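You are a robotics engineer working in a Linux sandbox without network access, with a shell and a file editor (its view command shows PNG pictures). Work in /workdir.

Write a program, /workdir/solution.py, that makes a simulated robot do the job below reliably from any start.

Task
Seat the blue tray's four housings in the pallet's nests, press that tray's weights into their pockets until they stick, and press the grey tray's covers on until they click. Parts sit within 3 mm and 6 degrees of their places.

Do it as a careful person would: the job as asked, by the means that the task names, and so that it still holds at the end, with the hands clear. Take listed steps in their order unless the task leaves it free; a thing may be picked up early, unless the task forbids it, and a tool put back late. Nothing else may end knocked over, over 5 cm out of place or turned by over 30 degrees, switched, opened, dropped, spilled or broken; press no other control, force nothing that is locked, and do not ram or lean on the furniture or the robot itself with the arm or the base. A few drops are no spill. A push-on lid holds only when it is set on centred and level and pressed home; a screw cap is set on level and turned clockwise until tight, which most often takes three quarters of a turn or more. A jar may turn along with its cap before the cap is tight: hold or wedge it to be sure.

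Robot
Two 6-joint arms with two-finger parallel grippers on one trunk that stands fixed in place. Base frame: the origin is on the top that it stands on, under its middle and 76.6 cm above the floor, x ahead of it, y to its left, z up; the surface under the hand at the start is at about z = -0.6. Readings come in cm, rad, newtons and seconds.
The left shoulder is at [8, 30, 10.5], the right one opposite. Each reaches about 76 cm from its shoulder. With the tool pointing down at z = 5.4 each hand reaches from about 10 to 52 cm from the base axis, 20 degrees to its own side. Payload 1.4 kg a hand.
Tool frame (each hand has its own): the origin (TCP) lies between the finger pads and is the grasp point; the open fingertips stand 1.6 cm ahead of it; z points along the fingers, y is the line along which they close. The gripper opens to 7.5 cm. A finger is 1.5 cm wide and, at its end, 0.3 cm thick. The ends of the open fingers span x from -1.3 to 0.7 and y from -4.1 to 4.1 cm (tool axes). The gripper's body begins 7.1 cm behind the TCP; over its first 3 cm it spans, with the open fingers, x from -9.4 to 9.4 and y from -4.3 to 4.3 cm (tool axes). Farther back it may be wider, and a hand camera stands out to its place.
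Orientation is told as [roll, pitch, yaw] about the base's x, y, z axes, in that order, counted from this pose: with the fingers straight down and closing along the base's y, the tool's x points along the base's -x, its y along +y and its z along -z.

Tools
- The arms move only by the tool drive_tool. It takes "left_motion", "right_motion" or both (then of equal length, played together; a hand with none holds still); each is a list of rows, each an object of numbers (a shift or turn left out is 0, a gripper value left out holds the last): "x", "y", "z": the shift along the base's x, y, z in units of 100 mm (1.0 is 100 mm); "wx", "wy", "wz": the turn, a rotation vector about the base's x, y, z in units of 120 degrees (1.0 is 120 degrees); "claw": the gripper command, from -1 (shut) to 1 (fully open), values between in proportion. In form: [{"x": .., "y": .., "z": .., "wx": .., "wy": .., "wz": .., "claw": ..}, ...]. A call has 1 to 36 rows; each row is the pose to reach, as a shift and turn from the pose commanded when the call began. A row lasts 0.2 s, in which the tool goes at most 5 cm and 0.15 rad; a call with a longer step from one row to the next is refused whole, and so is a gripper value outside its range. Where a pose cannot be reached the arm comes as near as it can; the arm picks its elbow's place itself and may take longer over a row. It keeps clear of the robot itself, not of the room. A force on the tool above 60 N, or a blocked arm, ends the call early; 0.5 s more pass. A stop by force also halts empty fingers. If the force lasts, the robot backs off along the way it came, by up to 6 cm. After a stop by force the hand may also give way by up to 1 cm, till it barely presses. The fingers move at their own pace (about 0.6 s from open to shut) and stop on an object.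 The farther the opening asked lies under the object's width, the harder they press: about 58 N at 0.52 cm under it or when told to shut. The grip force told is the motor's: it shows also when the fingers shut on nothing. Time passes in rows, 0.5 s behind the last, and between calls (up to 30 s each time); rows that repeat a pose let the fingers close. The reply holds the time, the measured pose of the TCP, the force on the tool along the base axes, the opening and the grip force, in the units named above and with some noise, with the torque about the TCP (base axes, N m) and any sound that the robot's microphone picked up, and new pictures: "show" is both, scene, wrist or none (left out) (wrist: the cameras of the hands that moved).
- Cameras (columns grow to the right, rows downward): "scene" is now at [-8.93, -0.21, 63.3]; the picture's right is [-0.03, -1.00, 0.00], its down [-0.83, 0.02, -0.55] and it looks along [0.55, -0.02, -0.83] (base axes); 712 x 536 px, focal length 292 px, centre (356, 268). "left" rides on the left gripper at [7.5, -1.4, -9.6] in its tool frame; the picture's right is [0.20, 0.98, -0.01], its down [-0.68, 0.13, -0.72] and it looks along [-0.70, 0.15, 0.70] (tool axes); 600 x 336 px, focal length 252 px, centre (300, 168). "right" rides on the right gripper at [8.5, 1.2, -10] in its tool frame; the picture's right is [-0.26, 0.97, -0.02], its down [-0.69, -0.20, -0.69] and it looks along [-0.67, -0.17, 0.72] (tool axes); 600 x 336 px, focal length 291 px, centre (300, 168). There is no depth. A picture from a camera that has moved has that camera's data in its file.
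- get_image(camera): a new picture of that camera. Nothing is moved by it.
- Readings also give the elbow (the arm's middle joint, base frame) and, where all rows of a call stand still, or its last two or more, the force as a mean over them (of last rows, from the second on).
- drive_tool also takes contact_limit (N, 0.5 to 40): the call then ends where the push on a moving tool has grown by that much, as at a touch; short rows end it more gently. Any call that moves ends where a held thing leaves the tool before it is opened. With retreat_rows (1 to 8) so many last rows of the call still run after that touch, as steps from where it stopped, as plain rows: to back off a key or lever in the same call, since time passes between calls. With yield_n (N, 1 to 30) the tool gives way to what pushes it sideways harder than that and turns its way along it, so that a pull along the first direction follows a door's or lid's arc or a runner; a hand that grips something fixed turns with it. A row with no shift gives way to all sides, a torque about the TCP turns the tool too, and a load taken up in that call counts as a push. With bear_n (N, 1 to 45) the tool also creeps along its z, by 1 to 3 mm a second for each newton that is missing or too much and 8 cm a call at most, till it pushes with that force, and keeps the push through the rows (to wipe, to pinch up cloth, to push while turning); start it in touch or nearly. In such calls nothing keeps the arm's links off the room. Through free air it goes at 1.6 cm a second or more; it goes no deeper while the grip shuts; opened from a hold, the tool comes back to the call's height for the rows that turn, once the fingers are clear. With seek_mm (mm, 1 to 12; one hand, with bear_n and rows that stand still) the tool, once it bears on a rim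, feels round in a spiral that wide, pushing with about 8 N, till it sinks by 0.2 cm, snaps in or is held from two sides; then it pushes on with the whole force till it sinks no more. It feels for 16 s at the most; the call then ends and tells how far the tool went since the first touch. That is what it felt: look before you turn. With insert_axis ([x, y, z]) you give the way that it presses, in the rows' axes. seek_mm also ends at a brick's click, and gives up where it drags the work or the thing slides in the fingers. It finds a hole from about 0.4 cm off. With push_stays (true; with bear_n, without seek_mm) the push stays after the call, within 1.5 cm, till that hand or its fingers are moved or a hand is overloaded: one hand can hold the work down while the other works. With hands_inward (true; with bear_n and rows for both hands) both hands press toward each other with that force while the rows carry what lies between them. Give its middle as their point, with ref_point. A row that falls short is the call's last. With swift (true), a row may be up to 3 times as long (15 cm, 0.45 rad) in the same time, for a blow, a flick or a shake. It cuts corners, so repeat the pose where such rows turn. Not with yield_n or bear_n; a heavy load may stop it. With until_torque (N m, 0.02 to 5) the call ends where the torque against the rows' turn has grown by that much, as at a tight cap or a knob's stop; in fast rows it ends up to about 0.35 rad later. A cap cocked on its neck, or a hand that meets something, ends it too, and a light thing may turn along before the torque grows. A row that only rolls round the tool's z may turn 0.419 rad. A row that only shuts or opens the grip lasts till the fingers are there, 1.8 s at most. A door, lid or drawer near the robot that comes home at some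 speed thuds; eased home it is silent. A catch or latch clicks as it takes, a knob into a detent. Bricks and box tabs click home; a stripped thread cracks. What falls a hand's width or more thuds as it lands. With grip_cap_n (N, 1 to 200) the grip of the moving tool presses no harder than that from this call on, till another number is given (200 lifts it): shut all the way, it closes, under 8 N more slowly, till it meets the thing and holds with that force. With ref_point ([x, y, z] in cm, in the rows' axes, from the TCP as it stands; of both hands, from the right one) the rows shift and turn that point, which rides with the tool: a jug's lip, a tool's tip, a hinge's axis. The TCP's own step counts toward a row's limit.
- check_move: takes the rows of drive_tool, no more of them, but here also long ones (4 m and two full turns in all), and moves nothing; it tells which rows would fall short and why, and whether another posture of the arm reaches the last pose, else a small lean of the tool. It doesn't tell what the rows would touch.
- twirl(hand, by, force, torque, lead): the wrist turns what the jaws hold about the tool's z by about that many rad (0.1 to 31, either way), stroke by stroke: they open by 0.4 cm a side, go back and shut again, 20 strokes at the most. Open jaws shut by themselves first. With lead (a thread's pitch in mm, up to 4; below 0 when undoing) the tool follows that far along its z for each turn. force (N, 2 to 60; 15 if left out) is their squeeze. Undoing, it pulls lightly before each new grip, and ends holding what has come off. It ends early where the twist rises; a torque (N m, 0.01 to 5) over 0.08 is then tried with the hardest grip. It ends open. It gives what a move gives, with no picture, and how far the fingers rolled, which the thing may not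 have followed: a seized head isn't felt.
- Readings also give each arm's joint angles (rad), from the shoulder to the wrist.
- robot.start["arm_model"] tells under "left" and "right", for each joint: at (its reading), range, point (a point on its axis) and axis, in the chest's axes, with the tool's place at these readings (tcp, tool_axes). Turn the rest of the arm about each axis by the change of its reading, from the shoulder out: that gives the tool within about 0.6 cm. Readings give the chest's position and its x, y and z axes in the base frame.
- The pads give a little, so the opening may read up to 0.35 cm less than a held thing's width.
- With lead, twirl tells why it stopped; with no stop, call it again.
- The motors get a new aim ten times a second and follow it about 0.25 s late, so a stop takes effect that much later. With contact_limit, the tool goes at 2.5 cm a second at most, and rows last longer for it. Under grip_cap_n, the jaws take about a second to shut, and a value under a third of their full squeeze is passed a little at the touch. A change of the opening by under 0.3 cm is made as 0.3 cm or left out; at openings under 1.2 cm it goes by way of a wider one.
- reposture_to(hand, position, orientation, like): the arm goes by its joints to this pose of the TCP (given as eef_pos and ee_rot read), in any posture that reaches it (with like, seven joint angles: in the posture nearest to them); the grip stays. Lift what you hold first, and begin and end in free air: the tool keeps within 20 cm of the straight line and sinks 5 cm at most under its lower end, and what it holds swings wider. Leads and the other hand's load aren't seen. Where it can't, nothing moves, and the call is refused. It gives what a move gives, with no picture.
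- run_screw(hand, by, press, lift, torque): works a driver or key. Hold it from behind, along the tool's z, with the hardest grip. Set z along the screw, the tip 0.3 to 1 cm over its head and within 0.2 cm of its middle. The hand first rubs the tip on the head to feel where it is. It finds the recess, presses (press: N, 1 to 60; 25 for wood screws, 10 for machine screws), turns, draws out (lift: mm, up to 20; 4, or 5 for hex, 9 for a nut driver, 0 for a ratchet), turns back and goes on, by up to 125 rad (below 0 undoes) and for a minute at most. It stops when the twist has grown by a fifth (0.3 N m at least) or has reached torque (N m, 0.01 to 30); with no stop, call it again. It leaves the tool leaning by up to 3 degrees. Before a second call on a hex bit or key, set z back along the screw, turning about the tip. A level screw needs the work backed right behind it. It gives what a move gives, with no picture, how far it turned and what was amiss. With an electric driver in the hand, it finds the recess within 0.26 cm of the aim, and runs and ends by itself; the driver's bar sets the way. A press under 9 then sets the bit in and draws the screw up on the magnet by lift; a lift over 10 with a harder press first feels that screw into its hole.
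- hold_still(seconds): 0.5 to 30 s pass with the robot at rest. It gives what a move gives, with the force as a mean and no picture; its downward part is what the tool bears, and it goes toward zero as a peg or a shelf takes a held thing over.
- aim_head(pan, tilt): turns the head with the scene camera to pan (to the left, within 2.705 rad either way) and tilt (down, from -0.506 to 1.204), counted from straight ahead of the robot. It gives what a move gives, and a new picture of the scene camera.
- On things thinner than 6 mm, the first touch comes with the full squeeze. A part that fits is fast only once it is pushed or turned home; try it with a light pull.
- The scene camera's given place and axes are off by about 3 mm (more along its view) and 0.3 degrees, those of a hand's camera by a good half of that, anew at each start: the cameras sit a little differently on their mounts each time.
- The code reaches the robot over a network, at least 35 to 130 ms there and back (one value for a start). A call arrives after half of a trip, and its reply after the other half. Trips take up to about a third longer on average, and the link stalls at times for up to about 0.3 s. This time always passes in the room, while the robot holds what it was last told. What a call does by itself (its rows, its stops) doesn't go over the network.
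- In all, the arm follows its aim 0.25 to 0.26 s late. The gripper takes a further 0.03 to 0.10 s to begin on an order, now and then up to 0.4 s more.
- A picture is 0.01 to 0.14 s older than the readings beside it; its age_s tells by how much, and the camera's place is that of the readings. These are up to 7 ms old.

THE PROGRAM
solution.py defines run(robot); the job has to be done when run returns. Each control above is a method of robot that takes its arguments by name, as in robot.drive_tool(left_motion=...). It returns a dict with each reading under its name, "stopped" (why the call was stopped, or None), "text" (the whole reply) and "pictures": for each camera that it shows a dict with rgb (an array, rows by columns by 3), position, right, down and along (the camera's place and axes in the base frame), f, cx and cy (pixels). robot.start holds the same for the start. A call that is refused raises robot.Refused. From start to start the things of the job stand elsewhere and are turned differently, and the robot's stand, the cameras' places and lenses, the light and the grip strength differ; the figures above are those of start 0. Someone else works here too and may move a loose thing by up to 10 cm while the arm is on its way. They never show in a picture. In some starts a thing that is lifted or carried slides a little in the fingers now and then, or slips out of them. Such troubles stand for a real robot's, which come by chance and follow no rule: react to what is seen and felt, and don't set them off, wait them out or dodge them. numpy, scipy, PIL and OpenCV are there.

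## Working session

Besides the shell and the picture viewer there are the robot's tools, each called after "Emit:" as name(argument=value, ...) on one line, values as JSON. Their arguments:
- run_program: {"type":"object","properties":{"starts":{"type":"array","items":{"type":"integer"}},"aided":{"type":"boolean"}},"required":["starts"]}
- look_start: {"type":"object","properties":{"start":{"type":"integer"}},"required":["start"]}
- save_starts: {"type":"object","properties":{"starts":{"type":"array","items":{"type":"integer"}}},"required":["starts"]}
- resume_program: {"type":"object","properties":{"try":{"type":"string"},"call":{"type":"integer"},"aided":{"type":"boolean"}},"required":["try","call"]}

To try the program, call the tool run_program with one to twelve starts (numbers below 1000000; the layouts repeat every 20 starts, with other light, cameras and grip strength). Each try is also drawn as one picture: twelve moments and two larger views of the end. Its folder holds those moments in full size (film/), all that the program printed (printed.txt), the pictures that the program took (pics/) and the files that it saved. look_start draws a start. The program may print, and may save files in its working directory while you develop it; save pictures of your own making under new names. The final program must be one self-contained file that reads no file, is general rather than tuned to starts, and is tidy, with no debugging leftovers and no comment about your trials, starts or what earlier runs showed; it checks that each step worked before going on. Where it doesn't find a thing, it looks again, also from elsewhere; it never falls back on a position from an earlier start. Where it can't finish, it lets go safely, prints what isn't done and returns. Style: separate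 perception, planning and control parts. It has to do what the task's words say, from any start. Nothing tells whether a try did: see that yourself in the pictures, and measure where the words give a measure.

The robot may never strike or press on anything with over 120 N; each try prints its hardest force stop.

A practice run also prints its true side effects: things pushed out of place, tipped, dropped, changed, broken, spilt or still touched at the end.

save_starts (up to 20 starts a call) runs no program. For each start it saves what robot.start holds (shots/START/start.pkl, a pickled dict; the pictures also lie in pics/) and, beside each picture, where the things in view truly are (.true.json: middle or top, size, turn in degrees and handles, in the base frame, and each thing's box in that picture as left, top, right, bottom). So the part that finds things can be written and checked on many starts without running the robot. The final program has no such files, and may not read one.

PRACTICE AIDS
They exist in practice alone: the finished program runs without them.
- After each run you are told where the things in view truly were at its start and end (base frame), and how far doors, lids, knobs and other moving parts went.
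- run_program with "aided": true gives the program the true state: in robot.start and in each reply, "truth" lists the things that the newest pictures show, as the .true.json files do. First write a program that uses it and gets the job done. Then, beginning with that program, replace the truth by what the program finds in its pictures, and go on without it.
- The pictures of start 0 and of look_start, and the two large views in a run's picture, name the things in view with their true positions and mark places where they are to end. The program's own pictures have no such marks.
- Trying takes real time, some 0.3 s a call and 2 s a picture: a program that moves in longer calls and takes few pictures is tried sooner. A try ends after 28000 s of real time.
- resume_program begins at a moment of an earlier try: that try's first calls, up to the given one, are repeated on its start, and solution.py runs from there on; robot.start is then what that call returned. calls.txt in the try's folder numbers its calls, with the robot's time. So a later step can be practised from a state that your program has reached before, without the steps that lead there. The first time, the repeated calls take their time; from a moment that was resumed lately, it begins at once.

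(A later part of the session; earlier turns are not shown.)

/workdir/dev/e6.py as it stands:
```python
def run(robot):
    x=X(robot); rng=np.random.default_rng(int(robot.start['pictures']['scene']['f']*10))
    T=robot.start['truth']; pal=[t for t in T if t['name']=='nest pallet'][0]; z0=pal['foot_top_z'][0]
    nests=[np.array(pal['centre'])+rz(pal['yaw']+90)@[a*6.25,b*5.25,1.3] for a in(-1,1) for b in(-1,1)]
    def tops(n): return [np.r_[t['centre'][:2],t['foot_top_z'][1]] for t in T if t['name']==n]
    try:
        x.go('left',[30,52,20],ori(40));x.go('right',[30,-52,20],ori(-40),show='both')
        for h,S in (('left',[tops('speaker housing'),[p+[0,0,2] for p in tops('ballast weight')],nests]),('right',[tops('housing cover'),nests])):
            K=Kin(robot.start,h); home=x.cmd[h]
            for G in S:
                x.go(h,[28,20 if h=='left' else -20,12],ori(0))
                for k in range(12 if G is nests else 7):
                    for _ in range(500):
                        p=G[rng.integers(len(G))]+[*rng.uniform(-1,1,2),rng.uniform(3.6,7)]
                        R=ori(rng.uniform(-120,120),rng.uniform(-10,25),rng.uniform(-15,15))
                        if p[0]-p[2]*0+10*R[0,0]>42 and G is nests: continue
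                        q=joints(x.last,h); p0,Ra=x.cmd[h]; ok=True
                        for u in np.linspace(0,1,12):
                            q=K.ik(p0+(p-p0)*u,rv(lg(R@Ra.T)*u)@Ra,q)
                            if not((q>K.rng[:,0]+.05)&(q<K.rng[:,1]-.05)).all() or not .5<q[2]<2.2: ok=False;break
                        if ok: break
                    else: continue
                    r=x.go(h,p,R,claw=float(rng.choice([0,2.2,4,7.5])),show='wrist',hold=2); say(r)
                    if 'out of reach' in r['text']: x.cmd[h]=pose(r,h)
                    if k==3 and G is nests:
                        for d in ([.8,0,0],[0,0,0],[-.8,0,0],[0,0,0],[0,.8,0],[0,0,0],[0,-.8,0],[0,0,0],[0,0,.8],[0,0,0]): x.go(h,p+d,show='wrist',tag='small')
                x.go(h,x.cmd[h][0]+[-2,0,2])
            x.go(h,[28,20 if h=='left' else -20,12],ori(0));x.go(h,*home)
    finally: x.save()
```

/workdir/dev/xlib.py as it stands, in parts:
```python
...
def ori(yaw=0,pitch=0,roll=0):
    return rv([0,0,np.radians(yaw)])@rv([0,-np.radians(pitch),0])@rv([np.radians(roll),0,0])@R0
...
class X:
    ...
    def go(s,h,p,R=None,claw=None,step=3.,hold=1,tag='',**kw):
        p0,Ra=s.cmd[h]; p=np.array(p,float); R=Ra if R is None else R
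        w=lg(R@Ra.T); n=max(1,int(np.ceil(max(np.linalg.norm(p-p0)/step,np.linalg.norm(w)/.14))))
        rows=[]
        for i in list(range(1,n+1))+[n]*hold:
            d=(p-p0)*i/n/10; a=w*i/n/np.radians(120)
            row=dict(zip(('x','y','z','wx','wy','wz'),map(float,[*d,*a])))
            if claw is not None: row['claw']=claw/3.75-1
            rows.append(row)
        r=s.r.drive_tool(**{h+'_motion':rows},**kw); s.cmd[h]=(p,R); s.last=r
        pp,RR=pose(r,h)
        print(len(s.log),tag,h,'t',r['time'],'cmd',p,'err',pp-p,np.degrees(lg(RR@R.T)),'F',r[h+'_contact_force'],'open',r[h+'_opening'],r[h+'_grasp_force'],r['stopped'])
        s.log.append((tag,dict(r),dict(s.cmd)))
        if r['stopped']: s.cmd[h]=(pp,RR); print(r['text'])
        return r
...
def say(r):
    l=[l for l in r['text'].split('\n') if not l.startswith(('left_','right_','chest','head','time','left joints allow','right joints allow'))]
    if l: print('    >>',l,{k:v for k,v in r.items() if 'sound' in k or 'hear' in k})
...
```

Emit:
run_program(starts=[1,7,10,14,5], aided=true)

```text
start 1: the program ran to its end; ended at 125 s after 56 calls; force stops 0; side effects: none; picture: runs/010_start1/film.png
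truly, at the start (base frame, cm): nest pallet middle [29.7, -1.2, 0.9], turned -92.0 degrees; speaker housing middle [28.5, 19.3, 2.2], turned 159.0 degrees; speaker housing middle [29.3, 31.3, 2.2], turned -41.0 degrees; speaker housing middle [42.9, 17.6, 2.2], turned -40.0 degrees; speaker housing middle [44.2, 29.8, 2.2], turned 52.0 degrees; ballast weight middle [50.9, 14.1, 1.5], turned 159.0 degrees; housing cover middle [36.7, -22.0, 0.9], turned 0.0 degrees; ballast weight middle [51.9, 19.0, 1.5], turned 163.0 degrees; housing cover middle [34.4, -33.6, 0.9], turned 134.0 degrees; ballast weight middle [51.9, 24.6, 1.5], turned -10.0 degrees; housing cover middle [24.9, -20.4, 0.9], turned -41.0 degrees; ballast weight middle [52.5, 30.1, 1.5], turned 164.0 degrees; housing cover middle [22.0, -32.7, 0.9], turned 2.0 degrees; housing tray middle [39.2, 23.6, 0.6], turned 83.0 degrees; work board middle [45.5, 33.3, -0.2], turned -97.0 degrees; mobile phone middle [43.8, 40.0, 0.5], turned -96.0 degrees
truly, at the end (base frame, cm): nest pallet middle [29.7, -1.2, 0.9], turned -92.0 degrees; speaker housing middle [27.3, 25.8, 3.5], turned 152.0 degrees; speaker housing middle [31.2, 32.2, 2.2], turned -17.0 degrees; speaker housing middle [19.6, 13.7, 2.3], turned 69.0 degrees; speaker housing middle [44.0, 29.9, 2.2], turned 47.0 degrees; ballast weight middle [51.9, 8.0, 0.2], turned -132.0 degrees; housing cover middle [36.6, -22.0, 0.9], turned 0.0 degrees; ballast weight middle [52.9, 19.4, 1.5], turned 156.0 degrees; housing cover middle [34.4, -33.6, 0.9], turned 134.0 degrees; ballast weight middle [51.9, 24.7, 1.5], turned -10.0 degrees; housing cover middle [24.9, -20.4, 0.9], turned -40.0 degrees; ballast weight middle [52.5, 30.2, 1.5], turned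 164.0 degrees; housing cover middle [22.0, -32.7, 0.9], turned 2.0 degrees; steel weight middle [28.5, -46.2, 1.2], turned -13.0 degrees; steel weight middle [24.7, -49.1, 1.6], turned 31.0 degrees; steel weight middle [27.6, -49.3, 0.9], turned -62.0 degrees
 cmd [28. 20. 12.] err [ 1.1  -0.17 -0.89] [ 1.778 -0.798  0.299] F [0.8, 0.2, -1.3] open 4.01 0.2 None
40  left t 87.0 cmd [30. 52. 20.] err [ 0.6  -7.27 -2.58] [ 2.367  0.138 -8.98 ] F [-2.2, -2.0, -2.6] open 4.01 0.1 None
41  right t 90.1 cmd [ 28. -20.  12.] err [ 4.53 10.76 -3.35] [ 0.691  0.061 19.595] F [-3.6, -2.9, -1.0] open 7.5 0.1 None
42  right t 92.3 cmd [ 33.464 -34.171   8.312] err [ 4.516 10.481 -3.212] [-0.359 -4.833 17.592] F [1.1, 0.0, 1.5] open 0.0 40.1 None
43  right t 94.5 cmd [ 24.581 -21.169   8.012] err [ 4.809 10.769 -3.512] [ 3.141  1.975 19.195] F [-2.4, -1.9, 0.2] open 7.5 0.1 None
44  right t 98.4 cmd [ 22.996 -33.18    7.313] err [ 4.454 10.59  -3.463] [ 4.195  0.076 18.908] F [2.1, 1.1, 0.3] open 4.01 0.0 None
45  right t 102.3 cmd [ 35.392 -33.765   6.681] err [ 4.478 10.545 -3.461] [-1.317 -4.305 17.633] F [-4.0, -0.1, -0.5] open 0.0 40.2 None
46  right t 104.0 cmd [ 37.698 -22.361   7.152] err [ 4.372 10.741 -3.442] [-2.371 -2.63  17.797] F [-2.8, -0.8, 0.2] open 4.01 0.0 None
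47  right t 106.6 cmd [ 36.361 -21.585   7.022] err [ 3.099 10.505 -3.372] [-3.986  5.445 20.604] F [-2.2, -0.7, 7.5] open 7.49 0.0 None
48  right t 108.2 cmd [ 35.991 -21.292   6.194] err [ 3.769 10.942 -3.004] [-2.715  0.333 19.884] F [-0.4, 0.5, 9.1] open 3.97 0.1 None
49  right t 109.1 cmd [ 33.991 -21.292   8.194] err [ 4.839 10.832 -3.374] [-3.699 -1.773 18.892] F [4.2, 0.9, -0.6] open 3.97 0.1 None
50  right t 111.3 cmd [ 28. -20.  12.] err [ 4.88 10.76 -3.34] [ 0.285 -1.062 17.991] F [-3.3, -2.1, -2.0] open 3.97 0.1 None
51  right t 114.1 cmd [23.001  4.493  8.569] err [ 4.409 10.427 -3.399] [-3.856 -5.054 17.87 ] F [-1.7, -4.4, -0.2] open 2.19 0.1 None
52  right t 116.0 cmd [23.289  4.34   6.117] err [ 4.721 11.77  -3.097] [-2.825  0.006 17.935] F [-1.8, -4.7, 2.0] open 7.49 0.3 None
53  right t 116.8 cmd [22.711  4.606  6.804] err [ 5.279 11.434 -3.764] [ 3.79  -2.561 25.673] F [-0.6, -2.0, 1.9] open 7.49 0.4 None
    >> ['right hand out of reach, approached as far as the arm can: row 1 (row 1: joint 4 at its end (1 is at the shoulder); short by 0.4 cm and 0.087 rad)'] {}
54  right t 119.6 cmd [25.99 16.04  5.04] err [-0.36 -1.35 -0.65] [-3.415  0.798  0.461] F [2.1, 5.2, 0.0] open 7.47 0.0 None
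55  right t 123.0 cmd [ 28. -20.  12.] err [ 0.12 -1.15 -0.31] [-2.981  0.795  0.307] F [2.5, 0.9, 0.7] open 7.47 0.2 None
56  right t 125.3 cmd [ 30. -52.  20.] err [-0.73  8.53 -2.84] [-2.293  2.15  12.623] F [-2.1, 1.9, -2.4] open 7.47 0.1 None

start 7: the program ran to its end; ended at 137 s after 54 calls; force stops 0; side effects: none; picture: runs/010_start7/film.png
truly, at the start (base frame, cm): nest pallet middle [34.1, 5.3, 0.9], turned -93.0 degrees; speaker housing middle [31.5, 24.8, 2.2], turned 1.0 degrees; speaker housing middle [29.9, 37.8, 2.2], turned -5.0 degrees; speaker housing middle [43.6, 24.2, 2.2], turned -51.0 degrees; speaker housing middle [44.3, 36.8, 2.2], turned -171.0 degrees; ballast weight middle [53.3, 21.2, 1.4], turned -7.0 degrees; housing cover middle [39.0, -14.8, 0.9], turned 43.0 degrees; ballast weight middle [53.2, 26.0, 1.4], turned 163.0 degrees; housing cover middle [37.6, -26.5, 0.9], turned 164.0 degrees; ballast weight middle [53.9, 31.2, 1.4], turned -167.0 degrees; housing cover middle [23.9, -10.9, 1.0], turned 110.0 degrees; ballast weight middle [54.6, 36.7, 1.4], turned 8.0 degrees; housing cover middle [24.0, -25.0, 0.9], turned 161.0 degrees; housing tray middle [40.6, 30.1, 0.6], turned 85.0 degrees; steel weight middle [31.7, -39.9, 1.2], turned -11.0 degrees; work board middle [46.6, 39.9, -0.2], turned -95.0 degrees
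truly, at the end (base frame, cm): nest pallet middle [34.6, 5.7, 0.9], turned -90.0 degrees; speaker housing middle [32.7, 27.5, 2.2], turned 2.0 degrees; speaker housing middle [29.9, 37.8, 2.2], turned -5.0 degrees; speaker housing middle [46.4, 23.7, 2.2], turned -95.0 degrees; speaker housing middle [44.3, 36.8, 2.2], turned -171.0 degrees; ballast weight middle [53.3, 21.2, 1.4], turned -7.0 degrees; housing cover middle [39.2, -14.7, 0.9], turned 42.0 degrees; ballast weight middle [53.2, 26.0, 1.4], turned 163.0 degrees; housing cover middle [37.6, -26.5, 0.9], turned 164.0 degrees; ballast weight middle [53.9, 31.2, 1.4], turned -167.0 degrees; housing cover middle [23.9, -10.9, 1.0], turned 110.0 degrees; ballast weight middle [54.6, 36.7, 1.4], turned 8.0 degrees; housing cover middle [24.0, -25.0, 0.9], turned 161.0 degrees; steel weight middle [27.9, -43.0, 1.5], turned 33.0 degrees; steel weight middle [31.7, -39.9, 1.2], turned -11.0 degrees; steel weight middle [27.3, -45.2, 2.2], turned -66.0 degrees
2.5 cmd [27.18  -0.212  5.816] err [-1.03   0.572  0.104] [ 2.251 -0.466  0.889] F [1.1, -1.9, 0.6] open 0.0 46.0 None
38  left t 93.5 cmd [25.18  -0.212  7.816] err [-1.03   0.372  0.024] [ 1.796 -0.891 -0.228] F [0.9, -1.0, -1.7] open 0.0 45.8 None
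39  left t 96.7 cmd [28. 20. 12.] err [-0.52  0.48 -0.02] [ 1.843  1.593 -0.713] F [1.3, -0.4, -1.7] open 0.0 46.1 None
40  left t 99.0 cmd [30. 52. 20.] err [ -1.27 -10.32  -3.01] [  0.642   2.148 -12.919] F [-2.7, -0.6, -2.8] open 0.0 46.0 None
41  right t 102.2 cmd [ 28. -20.  12.] err [ 4.    9.88 -3.46] [ 0.604 -0.137 17.992] F [-3.1, -2.6, -1.2] open 7.5 0.0 None
42  right t 104.3 cmd [ 24.14  -10.615   6.973] err [ 4.17   9.815 -3.353] [ 0.615  1.497 18.217] F [-2.1, -2.9, 0.2] open 0.0 40.8 None
43  right t 108.1 cmd [ 24.034 -24.885   6.876] err [ 4.286  9.945 -3.506] [ 1.396 -2.142 16.628] F [0.6, 1.1, -0.2] open 0.0 41.3 None
44  right t 111.9 cmd [ 39.444 -15.129   6.065] err [ 2.616  8.299 -2.865] [-5.805  9.647 22.082] F [-16.0, -12.5, 6.0] open 7.38 0.0 None
45  right t 113.6 cmd [ 37.119 -26.349   7.738] err [ 4.151  9.599 -3.658] [-0.709 -2.86  16.84 ] F [4.6, 1.3, 1.0] open 7.49 0.1 None
46  right t 117.0 cmd [ 37.971 -27.48    8.488] err [ 4.509  9.87  -3.658] [ 0.459 -3.665 16.472] F [4.4, 2.0, 0.3] open 3.99 0.1 None
47  right t 122.4 cmd [ 36.885 -27.139   7.124] err [ 4.375 10.069 -3.534] [-3.517 -0.515 17.657] F [-0.1, -1.2, -1.2] open 0.0 45.9 None
48  right t 125.8 cmd [ 39.102 -15.608   7.031] err [ 4.238 10.248 -3.501] [-5.585  0.893 15.679] F [-3.8, -3.2, -0.5] open 2.2 0.0 None
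49  right t 126.7 cmd [ 37.102 -15.608   9.031] err [ 4.478 10.278 -3.711] [-6.002  1.228 16.58 ] F [2.7, 2.4, -1.5] open 2.2 0.1 None
50  right t 128.2 cmd [ 28. -20.  12.] err [ 4.51 10.16 -3.53] [-0.14  -1.009 17.014] F [3.2, 3.7, 1.0] open 2.2 0.1 None
51  right t 130.0 cmd [40.383 -0.603  7.247] err [ 2.347  5.803 -2.127] [ 1.878 -4.013 -0.391] F [-2.4, -3.3, -0.9] open 2.2 0.0 None
    >> ['right hand out of reach, approached as far as the arm can: row 6 (row 6: joint 4 at its end (1 is at the shoulder); short by 1.1 cm and 0.035 rad)'] {}
52  right t 132.5 cmd [40.73  5.2   7.12] err [-0.99 -1.05 -0.54] [-2.709  2.789  1.539] F [3.7, 4.2, 0.4] open 2.2 0.1 None
53  right t 135.3 cmd [ 28. -20.  12.] err [-1.32 -1.7  -0.33] [1.231 5.235 1.829] F [3.4, 0.7, 0.3] open 2.2 0.1 None
54  right t 137.2 cmd [ 30. -52.  20.] err [-2.37 13.62 -4.1 ] [ 3.875  2.87  19.347] F [-2.7, 1.6, -2.7] open 2.2 0.0 None

start 10: the program ran to its end; ended at 142 s after 56 calls; force stops 0; side effects: none; picture: runs/010_start10/film.png
truly, at the start (base frame, cm): nest pallet middle [34.0, -8.3, 0.7], turned -96.0 degrees; speaker housing middle [31.1, 13.0, 2.0], turned -29.0 degrees; speaker housing middle [33.2, 23.5, 2.0], turned 5.0 degrees; speaker housing middle [43.3, 11.1, 2.0], turned -147.0 degrees; speaker housing middle [46.4, 22.9, 2.0], turned 53.0 degrees; ballast weight middle [53.4, 8.5, 1.2], turned 179.0 degrees; housing cover middle [37.5, -26.7, 0.7], turned -47.0 degrees; ballast weight middle [53.6, 14.2, 1.2], turned 175.0 degrees; housing cover middle [38.8, -38.0, 0.7], turned 36.0 degrees; ballast weight middle [54.9, 18.9, 1.2], turned -38.0 degrees; housing cover middle [25.5, -25.4, 0.7], turned -52.0 degrees; ballast weight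 middle [55.3, 24.2, 1.2], turned 5.0 degrees; housing cover middle [23.9, -36.9, 0.7], turned 125.0 degrees; mobile phone middle [45.6, 34.0, 0.3], turned -95.0 degrees; work board middle [47.3, 27.3, -0.4], turned -96.0 degrees; cover tray middle [31.1, -31.8, -0.1], turned -97.0 degrees
truly, at the end (base frame, cm): nest pallet middle [33.7, -7.9, 0.7], turned -95.0 degrees; speaker housing middle [27.8, 13.6, 2.0], turned -109.0 degrees; speaker housing middle [33.2, 23.5, 2.0], turned 5.0 degrees; speaker housing middle [42.5, 13.4, 2.0], turned -147.0 degrees; speaker housing middle [46.5, 23.4, 2.0], turned 53.0 degrees; ballast weight middle [53.4, 8.5, 1.2], turned 179.0 degrees; housing cover middle [37.5, -26.7, 0.7], turned -47.0 degrees; ballast weight middle [53.6, 14.2, 1.2], turned 175.0 degrees; housing cover middle [38.8, -38.0, 0.7], turned 36.0 degrees; ballast weight middle [54.9, 18.9, 1.2], turned -38.0 degrees; housing cover middle [25.5, -25.4, 0.7], turned -52.0 degrees; ballast weight middle [55.3, 24.2, 1.2], turned 5.0 degrees; housing cover middle [23.9, -36.9, 0.7], turned 125.0 degrees; steel weight middle [31.4, -52.3, 1.0], turned -12.0 degrees; steel weight middle [27.6, -55.3, 1.4], turned 32.0 degrees; steel weight middle [30.6, -55.4, 0.7], turned -61.0 degrees
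 cmd [28. 20. 12.] err [-0.46 -0.09 -0.13] [-2.513  0.553 -1.707] F [2.8, -1.0, 0.6] open 7.46 0.1 None
40  left t 93.6 cmd [30. 52. 20.] err [-1.22 -8.85 -2.6 ] [ -1.246  -1.127 -11.412] F [-2.0, -1.5, -1.3] open 7.46 0.0 None
41  right t 96.9 cmd [ 28. -20.  12.] err [ 4.3   9.85 -3.26] [ 0.595 -0.081 17.992] F [-3.0, -2.2, -1.6] open 7.5 0.0 None
42  right t 99.5 cmd [ 39.22  -38.949   7.913] err [ 4.17   9.959 -3.213] [-4.552  4.439 17.076] F [-0.8, -0.9, 1.1] open 4.0 0.1 None
43  right t 104.2 cmd [ 38.418 -27.351   8.403] err [ 4.562  9.761 -3.313] [-2.034 -4.594 16.289] F [-3.7, -1.3, -0.5] open 0.0 43.3 None
44  right t 106.7 cmd [ 25.391 -24.941   7.664] err [ 4.339 10.201 -3.344] [-1.984  2.868 17.793] F [-0.2, -0.9, 0.0] open 0.0 43.3 None
45  right t 110.4 cmd [ 38.097 -37.902   6.321] err [ 4.243  9.792 -3.281] [-2.04   1.813 18.083] F [-4.2, -0.3, -0.1] open 0.0 43.6 None
46  right t 113.5 cmd [ 37.292 -26.938   6.692] err [ 5.888  7.438 -3.202] [-5.511 -4.252 17.974] F [4.9, -7.5, 4.4] open 3.92 0.1 None
47  right t 115.6 cmd [ 39.192 -37.448   7.612] err [ 4.008  9.728 -3.532] [-1.299  0.124 18.013] F [3.8, 0.6, -0.2] open 0.0 40.4 None
48  right t 117.9 cmd [ 38.132 -38.317   8.34 ] err [ 4.038  9.807 -3.46 ] [-3.549  4.678 17.198] F [3.8, -0.1, 0.3] open 4.0 0.1 None
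49  right t 119.0 cmd [ 36.132 -38.317  10.34 ] err [ 4.528  9.847 -3.49 ] [-3.594  3.918 17.123] F [2.4, 0.2, -0.2] open 4.0 0.1 None
50  right t 122.0 cmd [ 28. -20.  12.] err [ 4.58  9.95 -3.32] [ 0.061 -1.211 16.671] F [-3.5, -3.1, -1.1] open 4.0 0.1 None
51  right t 125.3 cmd [ 27.456 -13.2     8.286] err [ 4.214  9.8   -3.606] [-4.096 -2.082 16.298] F [1.4, 2.0, 0.5] open 7.5 0.1 None
52  right t 130.4 cmd [ 26.347 -12.181   6.784] err [ 4.373  9.731 -3.534] [-1.208  0.496 18.407] F [3.3, 3.0, 0.3] open 0.0 41.3 None
53  right t 134.4 cmd [28.679 -2.987  7.136] err [ 3.931  8.057 -3.406] [ 1.361 -3.125 -7.004] F [-4.2, -4.6, -0.1] open 7.5 0.0 None
    >> ['right hand out of reach, approached as far as the arm can: row 15 (row 15: joint 4 at its end (1 is at the shoulder); short by 0.7 cm and 0.14 rad)'] {}
54  right t 136.8 cmd [30.61  5.07  5.73] err [ 0.17  0.04 -0.49] [-0.012  0.161  1.196] F [5.0, 5.3, 0.9] open 7.5 0.1 None
55  right t 139.4 cmd [ 28. -20.  12.] err [-0.02  0.17 -0.18] [0.973 0.125 1.202] F [3.5, 1.1, 0.1] open 7.5 0.1 None
56  right t 142.1 cmd [ 30. -52.  20.] err [-0.61  8.21 -2.47] [-0.235 -0.536  9.92 ] F [-3.1, 1.5, -1.7] open 7.5 0.0 None

start 14: the program ran to its end; ended at 185 s after 75 calls; force stops 0; side effects: none; picture: runs/010_start14/film.png
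truly, at the start (base frame, cm): nest pallet middle [33.1, 4.2, 1.1], turned -96.0 degrees; speaker housing middle [30.8, 27.5, 2.4], turned -7.0 degrees; speaker housing middle [29.9, 38.3, 2.4], turned 77.0 degrees; speaker housing middle [43.0, 25.7, 2.4], turned 168.0 degrees; speaker housing middle [43.9, 38.1, 2.4], turned 20.0 degrees; ballast weight middle [53.1, 21.6, 1.6], turned 152.0 degrees; housing cover middle [39.2, -14.0, 1.1], turned 157.0 degrees; ballast weight middle [53.4, 27.6, 1.6], turned 173.0 degrees; housing cover middle [37.1, -25.3, 1.1], turned -130.0 degrees; ballast weight middle [54.0, 32.3, 1.6], turned 163.0 degrees; housing cover middle [21.5, -12.4, 1.2], turned -6.0 degrees; ballast weight middle [54.8, 37.7, 1.6], turned 174.0 degrees; housing cover middle [25.9, -22.6, 1.1], turned 84.0 degrees; housing tray middle [41.1, 31.2, 0.8], turned 84.0 degrees; steel weight middle [30.9, -38.7, 1.4], turned -12.0 degrees; work board middle [47.3, 40.8, 0.0], turned -96.0 degrees
truly, at the end (base frame, cm): nest pallet middle [32.5, 4.7, 1.1], turned -98.0 degrees; speaker housing middle [31.6, 27.6, 2.4], turned -4.0 degrees; speaker housing middle [30.2, 38.4, 2.4], turned 80.0 degrees; speaker housing middle [43.9, 26.4, 2.4], turned 170.0 degrees; speaker housing middle [44.3, 38.9, 2.4], turned 23.0 degrees; ballast weight middle [59.8, 25.9, 0.4], turned -81.0 degrees; housing cover middle [39.2, -14.0, 1.1], turned 157.0 degrees; ballast weight middle [54.1, 28.6, 1.6], turned 177.0 degrees; housing cover middle [37.1, -25.3, 1.1], turned -130.0 degrees; ballast weight middle [54.5, 33.3, 1.6], turned 166.0 degrees; housing cover middle [21.5, -12.4, 1.2], turned -6.0 degrees; ballast weight middle [55.1, 38.9, 1.6], turned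 177.0 degrees; housing cover middle [25.9, -22.6, 1.1], turned 84.0 degrees; steel weight middle [26.5, -43.9, 2.4], turned -67.0 degrees; steel weight middle [29.6, -45.4, 2.0], turned -66.0 degrees; steel weight middle [27.1, -41.7, 1.7], turned 32.0 degrees
7, -0.2] open 0.0 43.0 None
59  right t 159.4 cmd [39.24  -1.437  6.389] err [ 3.66  10.147 -2.969] [-3.623 -1.162 17.994] F [-6.5, -6.2, 3.0] open 4.02 0.1 None
60  right t 161.4 cmd [25.415 -0.178  6.341] err [ 7.995 10.558 -2.481] [ -2.3   -10.034  15.901] F [7.0, -2.7, 6.7] open 2.15 0.0 None
61 small right t 162.4 cmd [26.215 -0.178  6.341] err [ 7.345 10.538 -2.471] [-2.432 -8.953 16.392] F [4.4, -3.1, 7.1] open 2.15 0.1 None
62 small right t 163.4 cmd [25.415 -0.178  6.341] err [ 7.965 10.578 -2.481] [-2.083 -9.763 16.6  ] F [12.1, 2.4, 12.4] open 2.15 0.1 None
63 small right t 164.4 cmd [24.615 -0.178  6.341] err [ 8.645 10.668 -2.481] [ -2.04  -11.145  16.773] F [13.0, 2.4, 9.9] open 2.15 0.0 None
64 small right t 165.5 cmd [25.415 -0.178  6.341] err [ 8.005 10.638 -2.501] [ -2.262 -10.459  16.573] F [6.6, -4.8, 5.1] open 2.15 0.1 None
65 small right t 166.5 cmd [25.415  0.622  6.341] err [ 7.935  9.998 -2.481] [-3.255 -9.382 16.774] F [6.5, -7.8, 7.2] open 2.11 0.1 None
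66 small right t 167.5 cmd [25.415 -0.178  6.341] err [ 7.965 10.678 -2.481] [ -2.277 -10.206  16.612] F [9.3, 3.3, 10.6] open 2.18 0.0 None
67 small right t 168.6 cmd [25.415 -0.978  6.341] err [ 7.985 11.378 -2.501] [ -0.711 -10.629  16.397] F [9.4, 4.4, 10.6] open 2.22 0.6 None
68 small right t 169.7 cmd [25.415 -0.178  6.341] err [ 7.915 10.728 -2.491] [-1.507 -9.767 16.575] F [5.5, -4.1, 5.7] open 2.18 0.0 None
69 small right t 170.7 cmd [25.415 -0.178  7.141] err [ 7.665 11.178 -3.021] [-0.485 -8.864 16.588] F [5.0, -1.3, -0.7] open 2.18 0.0 None
70 small right t 171.7 cmd [25.415 -0.178  6.341] err [ 7.325 11.828 -2.501] [ 1.474 -8.426 16.292] F [7.8, 5.0, 11.5] open 2.18 0.1 None
71  right t 174.9 cmd [26.769  0.018  6.   ] err [ 4.611 10.412 -2.9  ] [ 5.308 -6.719 15.941] F [-2.9, -0.7, 2.6] open 7.49 0.1 None
72  right t 177.8 cmd [26.131  0.171  8.591] err [ 4.359 10.089 -3.371] [ 3.903 -2.882 21.463] F [-1.5, -1.3, 0.0] open 7.49 0.1 None
    >> ['right hand out of reach, approached as far as the arm can: row 11 (row 11: joint 4 at its end (1 is at the shoulder); short by 0.2 cm and 0.052 rad)'] {}
73  right t 179.6 cmd [28.49 10.26  7.22] err [-0.03 -0.03 -0.43] [-0.533  0.449 -0.461] F [-0.5, -0.5, -1.0] open 7.49 0.1 None
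74  right t 182.6 cmd [ 28. -20.  12.] err [-0.03  0.06 -0.29] [-0.395  0.407 -1.717] F [3.4, 1.0, 1.1] open 7.49 0.0 None
75  right t 185.0 cmd [ 30. -52.  20.] err [-0.52  9.19 -2.64] [-0.889  0.128 10.432] F [-3.1, 2.1, -2.2] open 7.49 0.1 None

start 5: the program ran to its end; ended at 134 s after 58 calls; force stops 0; side effects: none; picture: runs/010_start5/film.png
truly, at the start (base frame, cm): nest pallet middle [34.6, 1.7, 1.0], turned -86.0 degrees; speaker housing middle [29.9, 22.9, 2.3], turned -4.0 degrees; speaker housing middle [31.5, 34.1, 2.3], turned 125.0 degrees; speaker housing middle [43.8, 24.1, 2.3], turned -7.0 degrees; speaker housing middle [42.4, 36.0, 2.3], turned 9.0 degrees; ballast weight middle [52.9, 20.9, 1.6], turned 23.0 degrees; housing cover middle [42.1, -17.2, 1.0], turned 34.0 degrees; ballast weight middle [53.0, 26.3, 1.6], turned -2.0 degrees; housing cover middle [41.5, -27.9, 1.0], turned -170.0 degrees; ballast weight middle [52.7, 30.7, 1.6], turned 12.0 degrees; housing cover middle [29.7, -16.4, 1.0], turned -45.0 degrees; ballast weight middle [52.7, 36.5, 1.6], turned -174.0 degrees; housing cover middle [27.7, -26.8, 1.0], turned 146.0 degrees; housing tray middle [40.0, 28.5, 0.7], turned 90.0 degrees; cover tray middle [34.2, -22.4, 0.2], turned -91.0 degrees; work board middle [44.6, 38.7, -0.1], turned -91.0 degrees
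truly, at the end (base frame, cm): nest pallet middle [34.6, 1.7, 1.0], turned -86.0 degrees; speaker housing middle [25.7, 30.5, 2.3], turned -43.0 degrees; speaker housing middle [31.6, 40.5, 2.3], turned 113.0 degrees; speaker housing middle [26.9, 18.4, 1.9], turned 72.0 degrees; speaker housing middle [42.6, 40.0, 2.3], turned -3.0 degrees; ballast weight middle [49.7, 23.1, 1.6], turned 11.0 degrees; housing cover middle [42.1, -17.2, 1.0], turned 34.0 degrees; ballast weight middle [50.9, 28.2, 1.6], turned -14.0 degrees; housing cover middle [41.5, -28.0, 1.0], turned -170.0 degrees; ballast weight middle [51.6, 32.7, 1.6], turned -1.0 degrees; housing cover middle [25.6, -19.8, 1.0], turned -67.0 degrees; ballast weight middle [52.8, 38.3, 1.6], turned 174.0 degrees; housing cover middle [25.7, -29.2, 1.0], turned 177.0 degrees; steel weight middle [28.9, -45.7, 1.7], turned 30.0 degrees; steel weight middle [32.3, -47.6, 2.4], turned -62.0 degrees; steel weight middle [27.8, -44.7, 1.3], turned 42.0 degrees
2.0 cmd [40.074  7.718  6.834] err [-1.704 -1.188 -1.054] [-2.474  4.831 -4.095] F [3.4, -3.6, 0.2] open 4.0 0.2 None
42  left t 93.0 cmd [38.074  7.718  8.834] err [-1.274 -1.468 -0.984] [-2.627  3.675 -5.024] F [4.0, -1.3, 0.0] open 4.0 0.0 None
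43  left t 95.0 cmd [28. 20. 12.] err [-1.44 -1.59 -1.05] [-3.009  5.034 -1.755] F [3.0, -2.0, 0.8] open 4.0 0.1 None
44  left t 97.2 cmd [30. 52. 20.] err [ -2.2  -12.99  -4.05] [ -4.618   2.55  -16.394] F [-2.6, -1.4, -2.2] open 4.0 0.0 None
45  right t 100.3 cmd [ 28. -20.  12.] err [ 4.05  9.73 -3.18] [ 0.727 -0.176 17.992] F [-3.3, -2.6, -0.2] open 7.5 0.0 None
46  right t 102.9 cmd [ 30.629 -15.795   8.583] err [ 4.261  9.725 -3.383] [-2.428 -5.264 15.927] F [2.8, 2.5, -0.4] open 2.23 0.0 None
47  right t 105.1 cmd [ 29.348 -16.042   7.501] err [ 4.192 10.052 -3.121] [ 3.378  0.048 17.876] F [-3.5, -2.5, -1.2] open 7.5 0.1 None
48  right t 107.3 cmd [ 41.096 -28.624   7.883] err [ 4.124 10.044 -3.623] [-2.663  1.322 16.969] F [3.8, 1.8, -0.7] open 0.0 40.5 None
49  right t 111.5 cmd [ 29.886 -16.877   5.728] err [ 5.174  8.217 -3.288] [-2.205 -5.369 17.01 ] F [3.5, -11.6, 19.1] open 2.2 0.0 None
50  right t 113.8 cmd [ 26.747 -27.645   5.586] err [ 4.223 10.195 -3.366] [ 2.449  0.774 16.96 ] F [3.5, 1.5, -0.2] open 0.0 40.2 None
51  right t 117.8 cmd [ 42.149 -28.813   7.783] err [ 4.291 10.053 -3.193] [ 1.137  0.933 16.879] F [-1.7, -0.3, 0.3] open 4.0 0.0 None
52  right t 120.0 cmd [ 26.979 -27.703   7.909] err [ 4.291  9.733 -3.479] [ 3.142 -2.577 17.28 ] F [2.7, 1.0, 0.3] open 2.2 0.0 None
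53  right t 121.2 cmd [ 24.979 -27.703   9.909] err [ 4.481  9.813 -3.379] [ 3.341 -3.293 17.319] F [2.4, 2.3, 0.9] open 2.2 0.1 None
54  right t 123.8 cmd [ 28. -20.  12.] err [ 4.41 10.04 -3.34] [ 0.942 -0.781 18.283] F [-2.5, -2.4, -0.6] open 2.2 0.1 None
55  right t 126.0 cmd [40.76   8.068  8.159] err [ 0.55   1.032 -1.539] [-5.746 -1.172 -4.812] F [-1.6, -2.0, 1.9] open 7.47 0.1 None
    >> ["right hand out of reach, approached as far as the arm can: row 8 (row 8: the arm can't take that pose from this posture; short by 1.6 cm and 0.052 rad)"] {}
56  right t 128.3 cmd [39.31  9.1   8.62] err [-0.46 -0.58 -0.78] [-1.889  1.894  1.307] F [1.1, 0.3, -1.1] open 7.47 0.2 None
57  right t 131.3 cmd [ 28. -20.  12.] err [-0.38  0.06 -0.58] [1.473 1.562 1.183] F [2.5, 0.8, 1.0] open 7.47 0.0 None
58  right t 133.7 cmd [ 30. -52.  20.] err [-0.96  8.69 -2.99] [ 1.289 -0.047 11.288] F [-2.0, 1.6, -1.9] open 7.47 0.0 None
```

```bash
cd /workdir; ls runs; df -h /workdir | tail -1; du -sh runs
```

```text
002_start0
003_start3
005_start0
006_start0
006_start7
007_start0
008_start0
009_start0
010_start1
010_start10
010_start14
010_start5
010_start7
/dev/vda        252G  1.9G   80G   3% /
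393M	runs
```

```bash
cd /workdir; rm -f runs/010_*/log.pkl; python3 - <<'E'
s=open('dev/xlib.py').read()
s=s.replace("if r['stopped']: s.cmd[h]=(pp,RR); print(r['text'])","if r['stopped'] or 'out of reach' in r['text']: s.cmd[h]=(pp,RR); say(r)")
open('dev/xlib.py','w').write(s)
s=open('dev/e6.py').read()
s=s.replace("[30,52,20]","[26,48,14]").replace("[30,-52,20]","[26,-48,14]").replace("    x=X(robot);","    sys.stdout=open('out.txt','w',buffering=1); x=X(robot);").replace("ori(-40),show='both'","ori(-40),show='scene'")
s=s.replace("x.go(h,x.cmd[h][0]+[-2,0,2])","x.go(h,np.r_[x.cmd[h][0][:2]*.8+.2*np.array([28,20 if h=='left' else -20]),10])")
open('dev/e6.py','w').write(s)
E
cat dev/xlib.py dev/e6.py > solution.py
```

```text
(no output)
```

Emit:
run_program(starts=[1,7,10,14], aided=true)

```text
start 1: the program ran to its end; ended at 187 s after 81 calls; force stops 0; side effects: none; picture: runs/011_start1/film.png
truly, at the start (base frame, cm): nest pallet middle [29.7, -1.2, 0.9], turned -92.0 degrees; speaker housing middle [28.5, 19.3, 2.2], turned 159.0 degrees; speaker housing middle [29.3, 31.3, 2.2], turned -41.0 degrees; speaker housing middle [42.9, 17.6, 2.2], turned -40.0 degrees; speaker housing middle [44.2, 29.8, 2.2], turned 52.0 degrees; ballast weight middle [50.9, 14.1, 1.5], turned 159.0 degrees; housing cover middle [36.7, -22.0, 0.9], turned 0.0 degrees; ballast weight middle [51.9, 19.0, 1.5], turned 163.0 degrees; housing cover middle [34.4, -33.6, 0.9], turned 134.0 degrees; ballast weight middle [51.9, 24.6, 1.5], turned -10.0 degrees; housing cover middle [24.9, -20.4, 0.9], turned -41.0 degrees; ballast weight middle [52.5, 30.1, 1.5], turned 164.0 degrees; housing cover middle [22.0, -32.7, 0.9], turned 2.0 degrees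; housing tray middle [39.2, 23.6, 0.6], turned 83.0 degrees; work board middle [45.5, 33.3, -0.2], turned -97.0 degrees; mobile phone middle [43.8, 40.0, 0.5], turned -96.0 degrees
truly, at the end (base frame, cm): nest pallet middle [29.7, -1.2, 0.9], turned -92.0 degrees; speaker housing middle [28.5, 19.3, 2.2], turned 159.0 degrees; speaker housing middle [29.3, 31.3, 2.2], turned -41.0 degrees; speaker housing middle [42.9, 17.6, 2.2], turned -40.0 degrees; speaker housing middle [44.2, 29.8, 2.2], turned 52.0 degrees; ballast weight middle [50.9, 14.1, 1.5], turned 159.0 degrees; housing cover middle [36.7, -22.0, 0.9], turned 0.0 degrees; ballast weight middle [51.9, 19.0, 1.5], turned 163.0 degrees; housing cover middle [34.4, -33.6, 0.9], turned 134.0 degrees; ballast weight middle [51.9, 24.6, 1.5], turned -10.0 degrees; housing cover middle [24.9, -20.4, 0.9], turned -41.0 degrees; ballast weight middle [52.5, 30.1, 1.5], turned 164.0 degrees; housing cover middle [22.0, -32.7, 0.9], turned 2.0 degrees; steel weight middle [24.0, -51.3, 2.2], turned -68.0 degrees; steel weight middle [24.6, -49.1, 1.6], turned 32.0 degrees; steel weight middle [27.2, -52.8, 1.9], turned -66.0 degrees
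truly, parts that move: kitchen scale tare button slides from 0 (shut) to 2 (open) mm: -0 at the start, -0 to -0 on the way, -0 at the end

start 7: the program ran to its end; ended at 165 s after 81 calls; force stops 0; side effects: none; picture: runs/011_start7/film.png
truly, at the start (base frame, cm): nest pallet middle [34.1, 5.3, 0.9], turned -93.0 degrees; speaker housing middle [31.5, 24.8, 2.2], turned 1.0 degrees; speaker housing middle [29.9, 37.8, 2.2], turned -5.0 degrees; speaker housing middle [43.6, 24.2, 2.2], turned -51.0 degrees; speaker housing middle [44.3, 36.8, 2.2], turned -171.0 degrees; ballast weight middle [53.3, 21.2, 1.4], turned -7.0 degrees; housing cover middle [39.0, -14.8, 0.9], turned 43.0 degrees; ballast weight middle [53.2, 26.0, 1.4], turned 163.0 degrees; housing cover middle [37.6, -26.5, 0.9], turned 164.0 degrees; ballast weight middle [53.9, 31.2, 1.4], turned -167.0 degrees; housing cover middle [23.9, -10.9, 1.0], turned 110.0 degrees; ballast weight middle [54.6, 36.7, 1.4], turned 8.0 degrees; housing cover middle [24.0, -25.0, 0.9], turned 161.0 degrees; housing tray middle [40.6, 30.1, 0.6], turned 85.0 degrees; steel weight middle [31.7, -39.9, 1.2], turned -11.0 degrees; work board middle [46.6, 39.9, -0.2], turned -95.0 degrees
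truly, at the end (base frame, cm): nest pallet middle [34.1, 5.3, 0.9], turned -93.0 degrees; speaker housing middle [31.5, 24.8, 2.2], turned 1.0 degrees; speaker housing middle [29.9, 37.8, 2.2], turned -5.0 degrees; speaker housing middle [43.6, 24.2, 2.2], turned -51.0 degrees; speaker housing middle [44.3, 36.8, 2.2], turned -171.0 degrees; ballast weight middle [53.3, 21.2, 1.4], turned -7.0 degrees; housing cover middle [39.0, -14.8, 0.9], turned 43.0 degrees; ballast weight middle [53.2, 26.0, 1.4], turned 163.0 degrees; housing cover middle [37.6, -26.5, 0.9], turned 164.0 degrees; ballast weight middle [53.9, 31.2, 1.4], turned -167.0 degrees; housing cover middle [23.9, -10.9, 1.0], turned 110.0 degrees; ballast weight middle [54.6, 36.7, 1.4], turned 8.0 degrees; housing cover middle [24.0, -25.0, 0.9], turned 161.0 degrees; steel weight middle [27.3, -45.2, 2.2], turned -66.0 degrees; steel weight middle [26.4, -46.0, 1.5], turned -173.0 degrees; steel weight middle [27.6, -49.3, 1.4], turned -36.0 degrees

start 10: the program ran to its end; ended at 168 s after 81 calls; force stops 0; side effects: none; picture: runs/011_start10/film.png
truly, at the start (base frame, cm): nest pallet middle [34.0, -8.3, 0.7], turned -96.0 degrees; speaker housing middle [31.1, 13.0, 2.0], turned -29.0 degrees; speaker housing middle [33.2, 23.5, 2.0], turned 5.0 degrees; speaker housing middle [43.3, 11.1, 2.0], turned -147.0 degrees; speaker housing middle [46.4, 22.9, 2.0], turned 53.0 degrees; ballast weight middle [53.4, 8.5, 1.2], turned 179.0 degrees; housing cover middle [37.5, -26.7, 0.7], turned -47.0 degrees; ballast weight middle [53.6, 14.2, 1.2], turned 175.0 degrees; housing cover middle [38.8, -38.0, 0.7], turned 36.0 degrees; ballast weight middle [54.9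, 18.9, 1.2], turned -38.0 degrees; housing cover middle [25.5, -25.4, 0.7], turned -52.0 degrees; ballast weight middle [55.3, 24.2, 1.2], turned 5.0 degrees; housing cover middle [23.9, -36.9, 0.7], turned 125.0 degrees; mobile phone middle [45.6, 34.0, 0.3], turned -95.0 degrees; work board middle [47.3, 27.3, -0.4], turned -96.0 degrees; cover tray middle [31.1, -31.8, -0.1], turned -97.0 degrees
truly, at the end (base frame, cm): nest pallet middle [34.0, -8.3, 0.7], turned -96.0 degrees; speaker housing middle [31.1, 13.0, 2.0], turned -29.0 degrees; speaker housing middle [33.2, 23.5, 2.0], turned 5.0 degrees; speaker housing middle [43.3, 11.1, 2.0], turned -147.0 degrees; speaker housing middle [46.4, 22.9, 2.0], turned 53.0 degrees; ballast weight middle [53.4, 8.5, 1.2], turned 179.0 degrees; housing cover middle [37.5, -26.7, 0.7], turned -47.0 degrees; ballast weight middle [53.6, 14.2, 1.2], turned 175.0 degrees; housing cover middle [38.8, -38.0, 0.7], turned 36.0 degrees; ballast weight middle [54.9, 18.9, 1.2], turned -38.0 degrees; housing cover middle [25.5, -25.4, 0.7], turned -52.0 degrees; ballast weight middle [55.3, 24.2, 1.2], turned 5.0 degrees; housing cover middle [23.9, -36.9, 0.7], turned 125.0 degrees; steel weight middle [27.6, -55.3, 1.4], turned 32.0 degrees; steel weight middle [23.8, -55.3, 1.3], turned 24.0 degrees; steel weight middle [22.8, -54.2, 1.0], turned 36.0 degrees
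truly, parts that move: kitchen scale tare button slides from 0 (shut) to 2 (open) mm: -0 at the start, -0 to -0 on the way, -0 at the end

start 14: the program ran to its end; ended at 200 s after 81 calls; force stops 0; side effects: none; picture: runs/011_start14/film.png
truly, at the start (base frame, cm): nest pallet middle [33.1, 4.2, 1.1], turned -96.0 degrees; speaker housing middle [30.8, 27.5, 2.4], turned -7.0 degrees; speaker housing middle [29.9, 38.3, 2.4], turned 77.0 degrees; speaker housing middle [43.0, 25.7, 2.4], turned 168.0 degrees; speaker housing middle [43.9, 38.1, 2.4], turned 20.0 degrees; ballast weight middle [53.1, 21.6, 1.6], turned 152.0 degrees; housing cover middle [39.2, -14.0, 1.1], turned 157.0 degrees; ballast weight middle [53.4, 27.6, 1.6], turned 173.0 degrees; housing cover middle [37.1, -25.3, 1.1], turned -130.0 degrees; ballast weight middle [54.0, 32.3, 1.6], turned 163.0 degrees; housing cover middle [21.5, -12.4, 1.2], turned -6.0 degrees; ballast weight middle [54.8, 37.7, 1.6], turned 174.0 degrees; housing cover middle [25.9, -22.6, 1.1], turned 84.0 degrees; housing tray middle [41.1, 31.2, 0.8], turned 84.0 degrees; steel weight middle [30.9, -38.7, 1.4], turned -12.0 degrees; work board middle [47.3, 40.8, 0.0], turned -96.0 degrees
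truly, at the end (base frame, cm): nest pallet middle [33.1, 4.2, 1.1], turned -96.0 degrees; speaker housing middle [30.8, 27.5, 2.4], turned -7.0 degrees; speaker housing middle [29.9, 38.3, 2.4], turned 77.0 degrees; speaker housing middle [43.0, 25.7, 2.4], turned 168.0 degrees; speaker housing middle [43.9, 38.1, 2.4], turned 20.0 degrees; ballast weight middle [53.1, 21.6, 1.6], turned 152.0 degrees; housing cover middle [39.2, -14.0, 1.1], turned 157.0 degrees; ballast weight middle [53.4, 27.6, 1.6], turned 173.0 degrees; housing cover middle [37.1, -25.3, 1.1], turned -130.0 degrees; ballast weight middle [54.0, 32.3, 1.6], turned 163.0 degrees; housing cover middle [21.5, -12.4, 1.2], turned -6.0 degrees; ballast weight middle [54.8, 37.7, 1.6], turned 174.0 degrees; housing cover middle [25.9, -22.6, 1.1], turned 84.0 degrees; steel weight middle [26.7, -50.2, 1.9], turned 96.0 degrees; steel weight middle [24.1, -52.4, 2.2], turned 78.0 degrees; steel weight middle [26.7, -48.0, 1.6], turned -37.0 degrees
```

```bash
cd /workdir; grep -h ">>" runs/011_*/out.txt | cut -c1-220 | uniq
```

```text
(no output)
```

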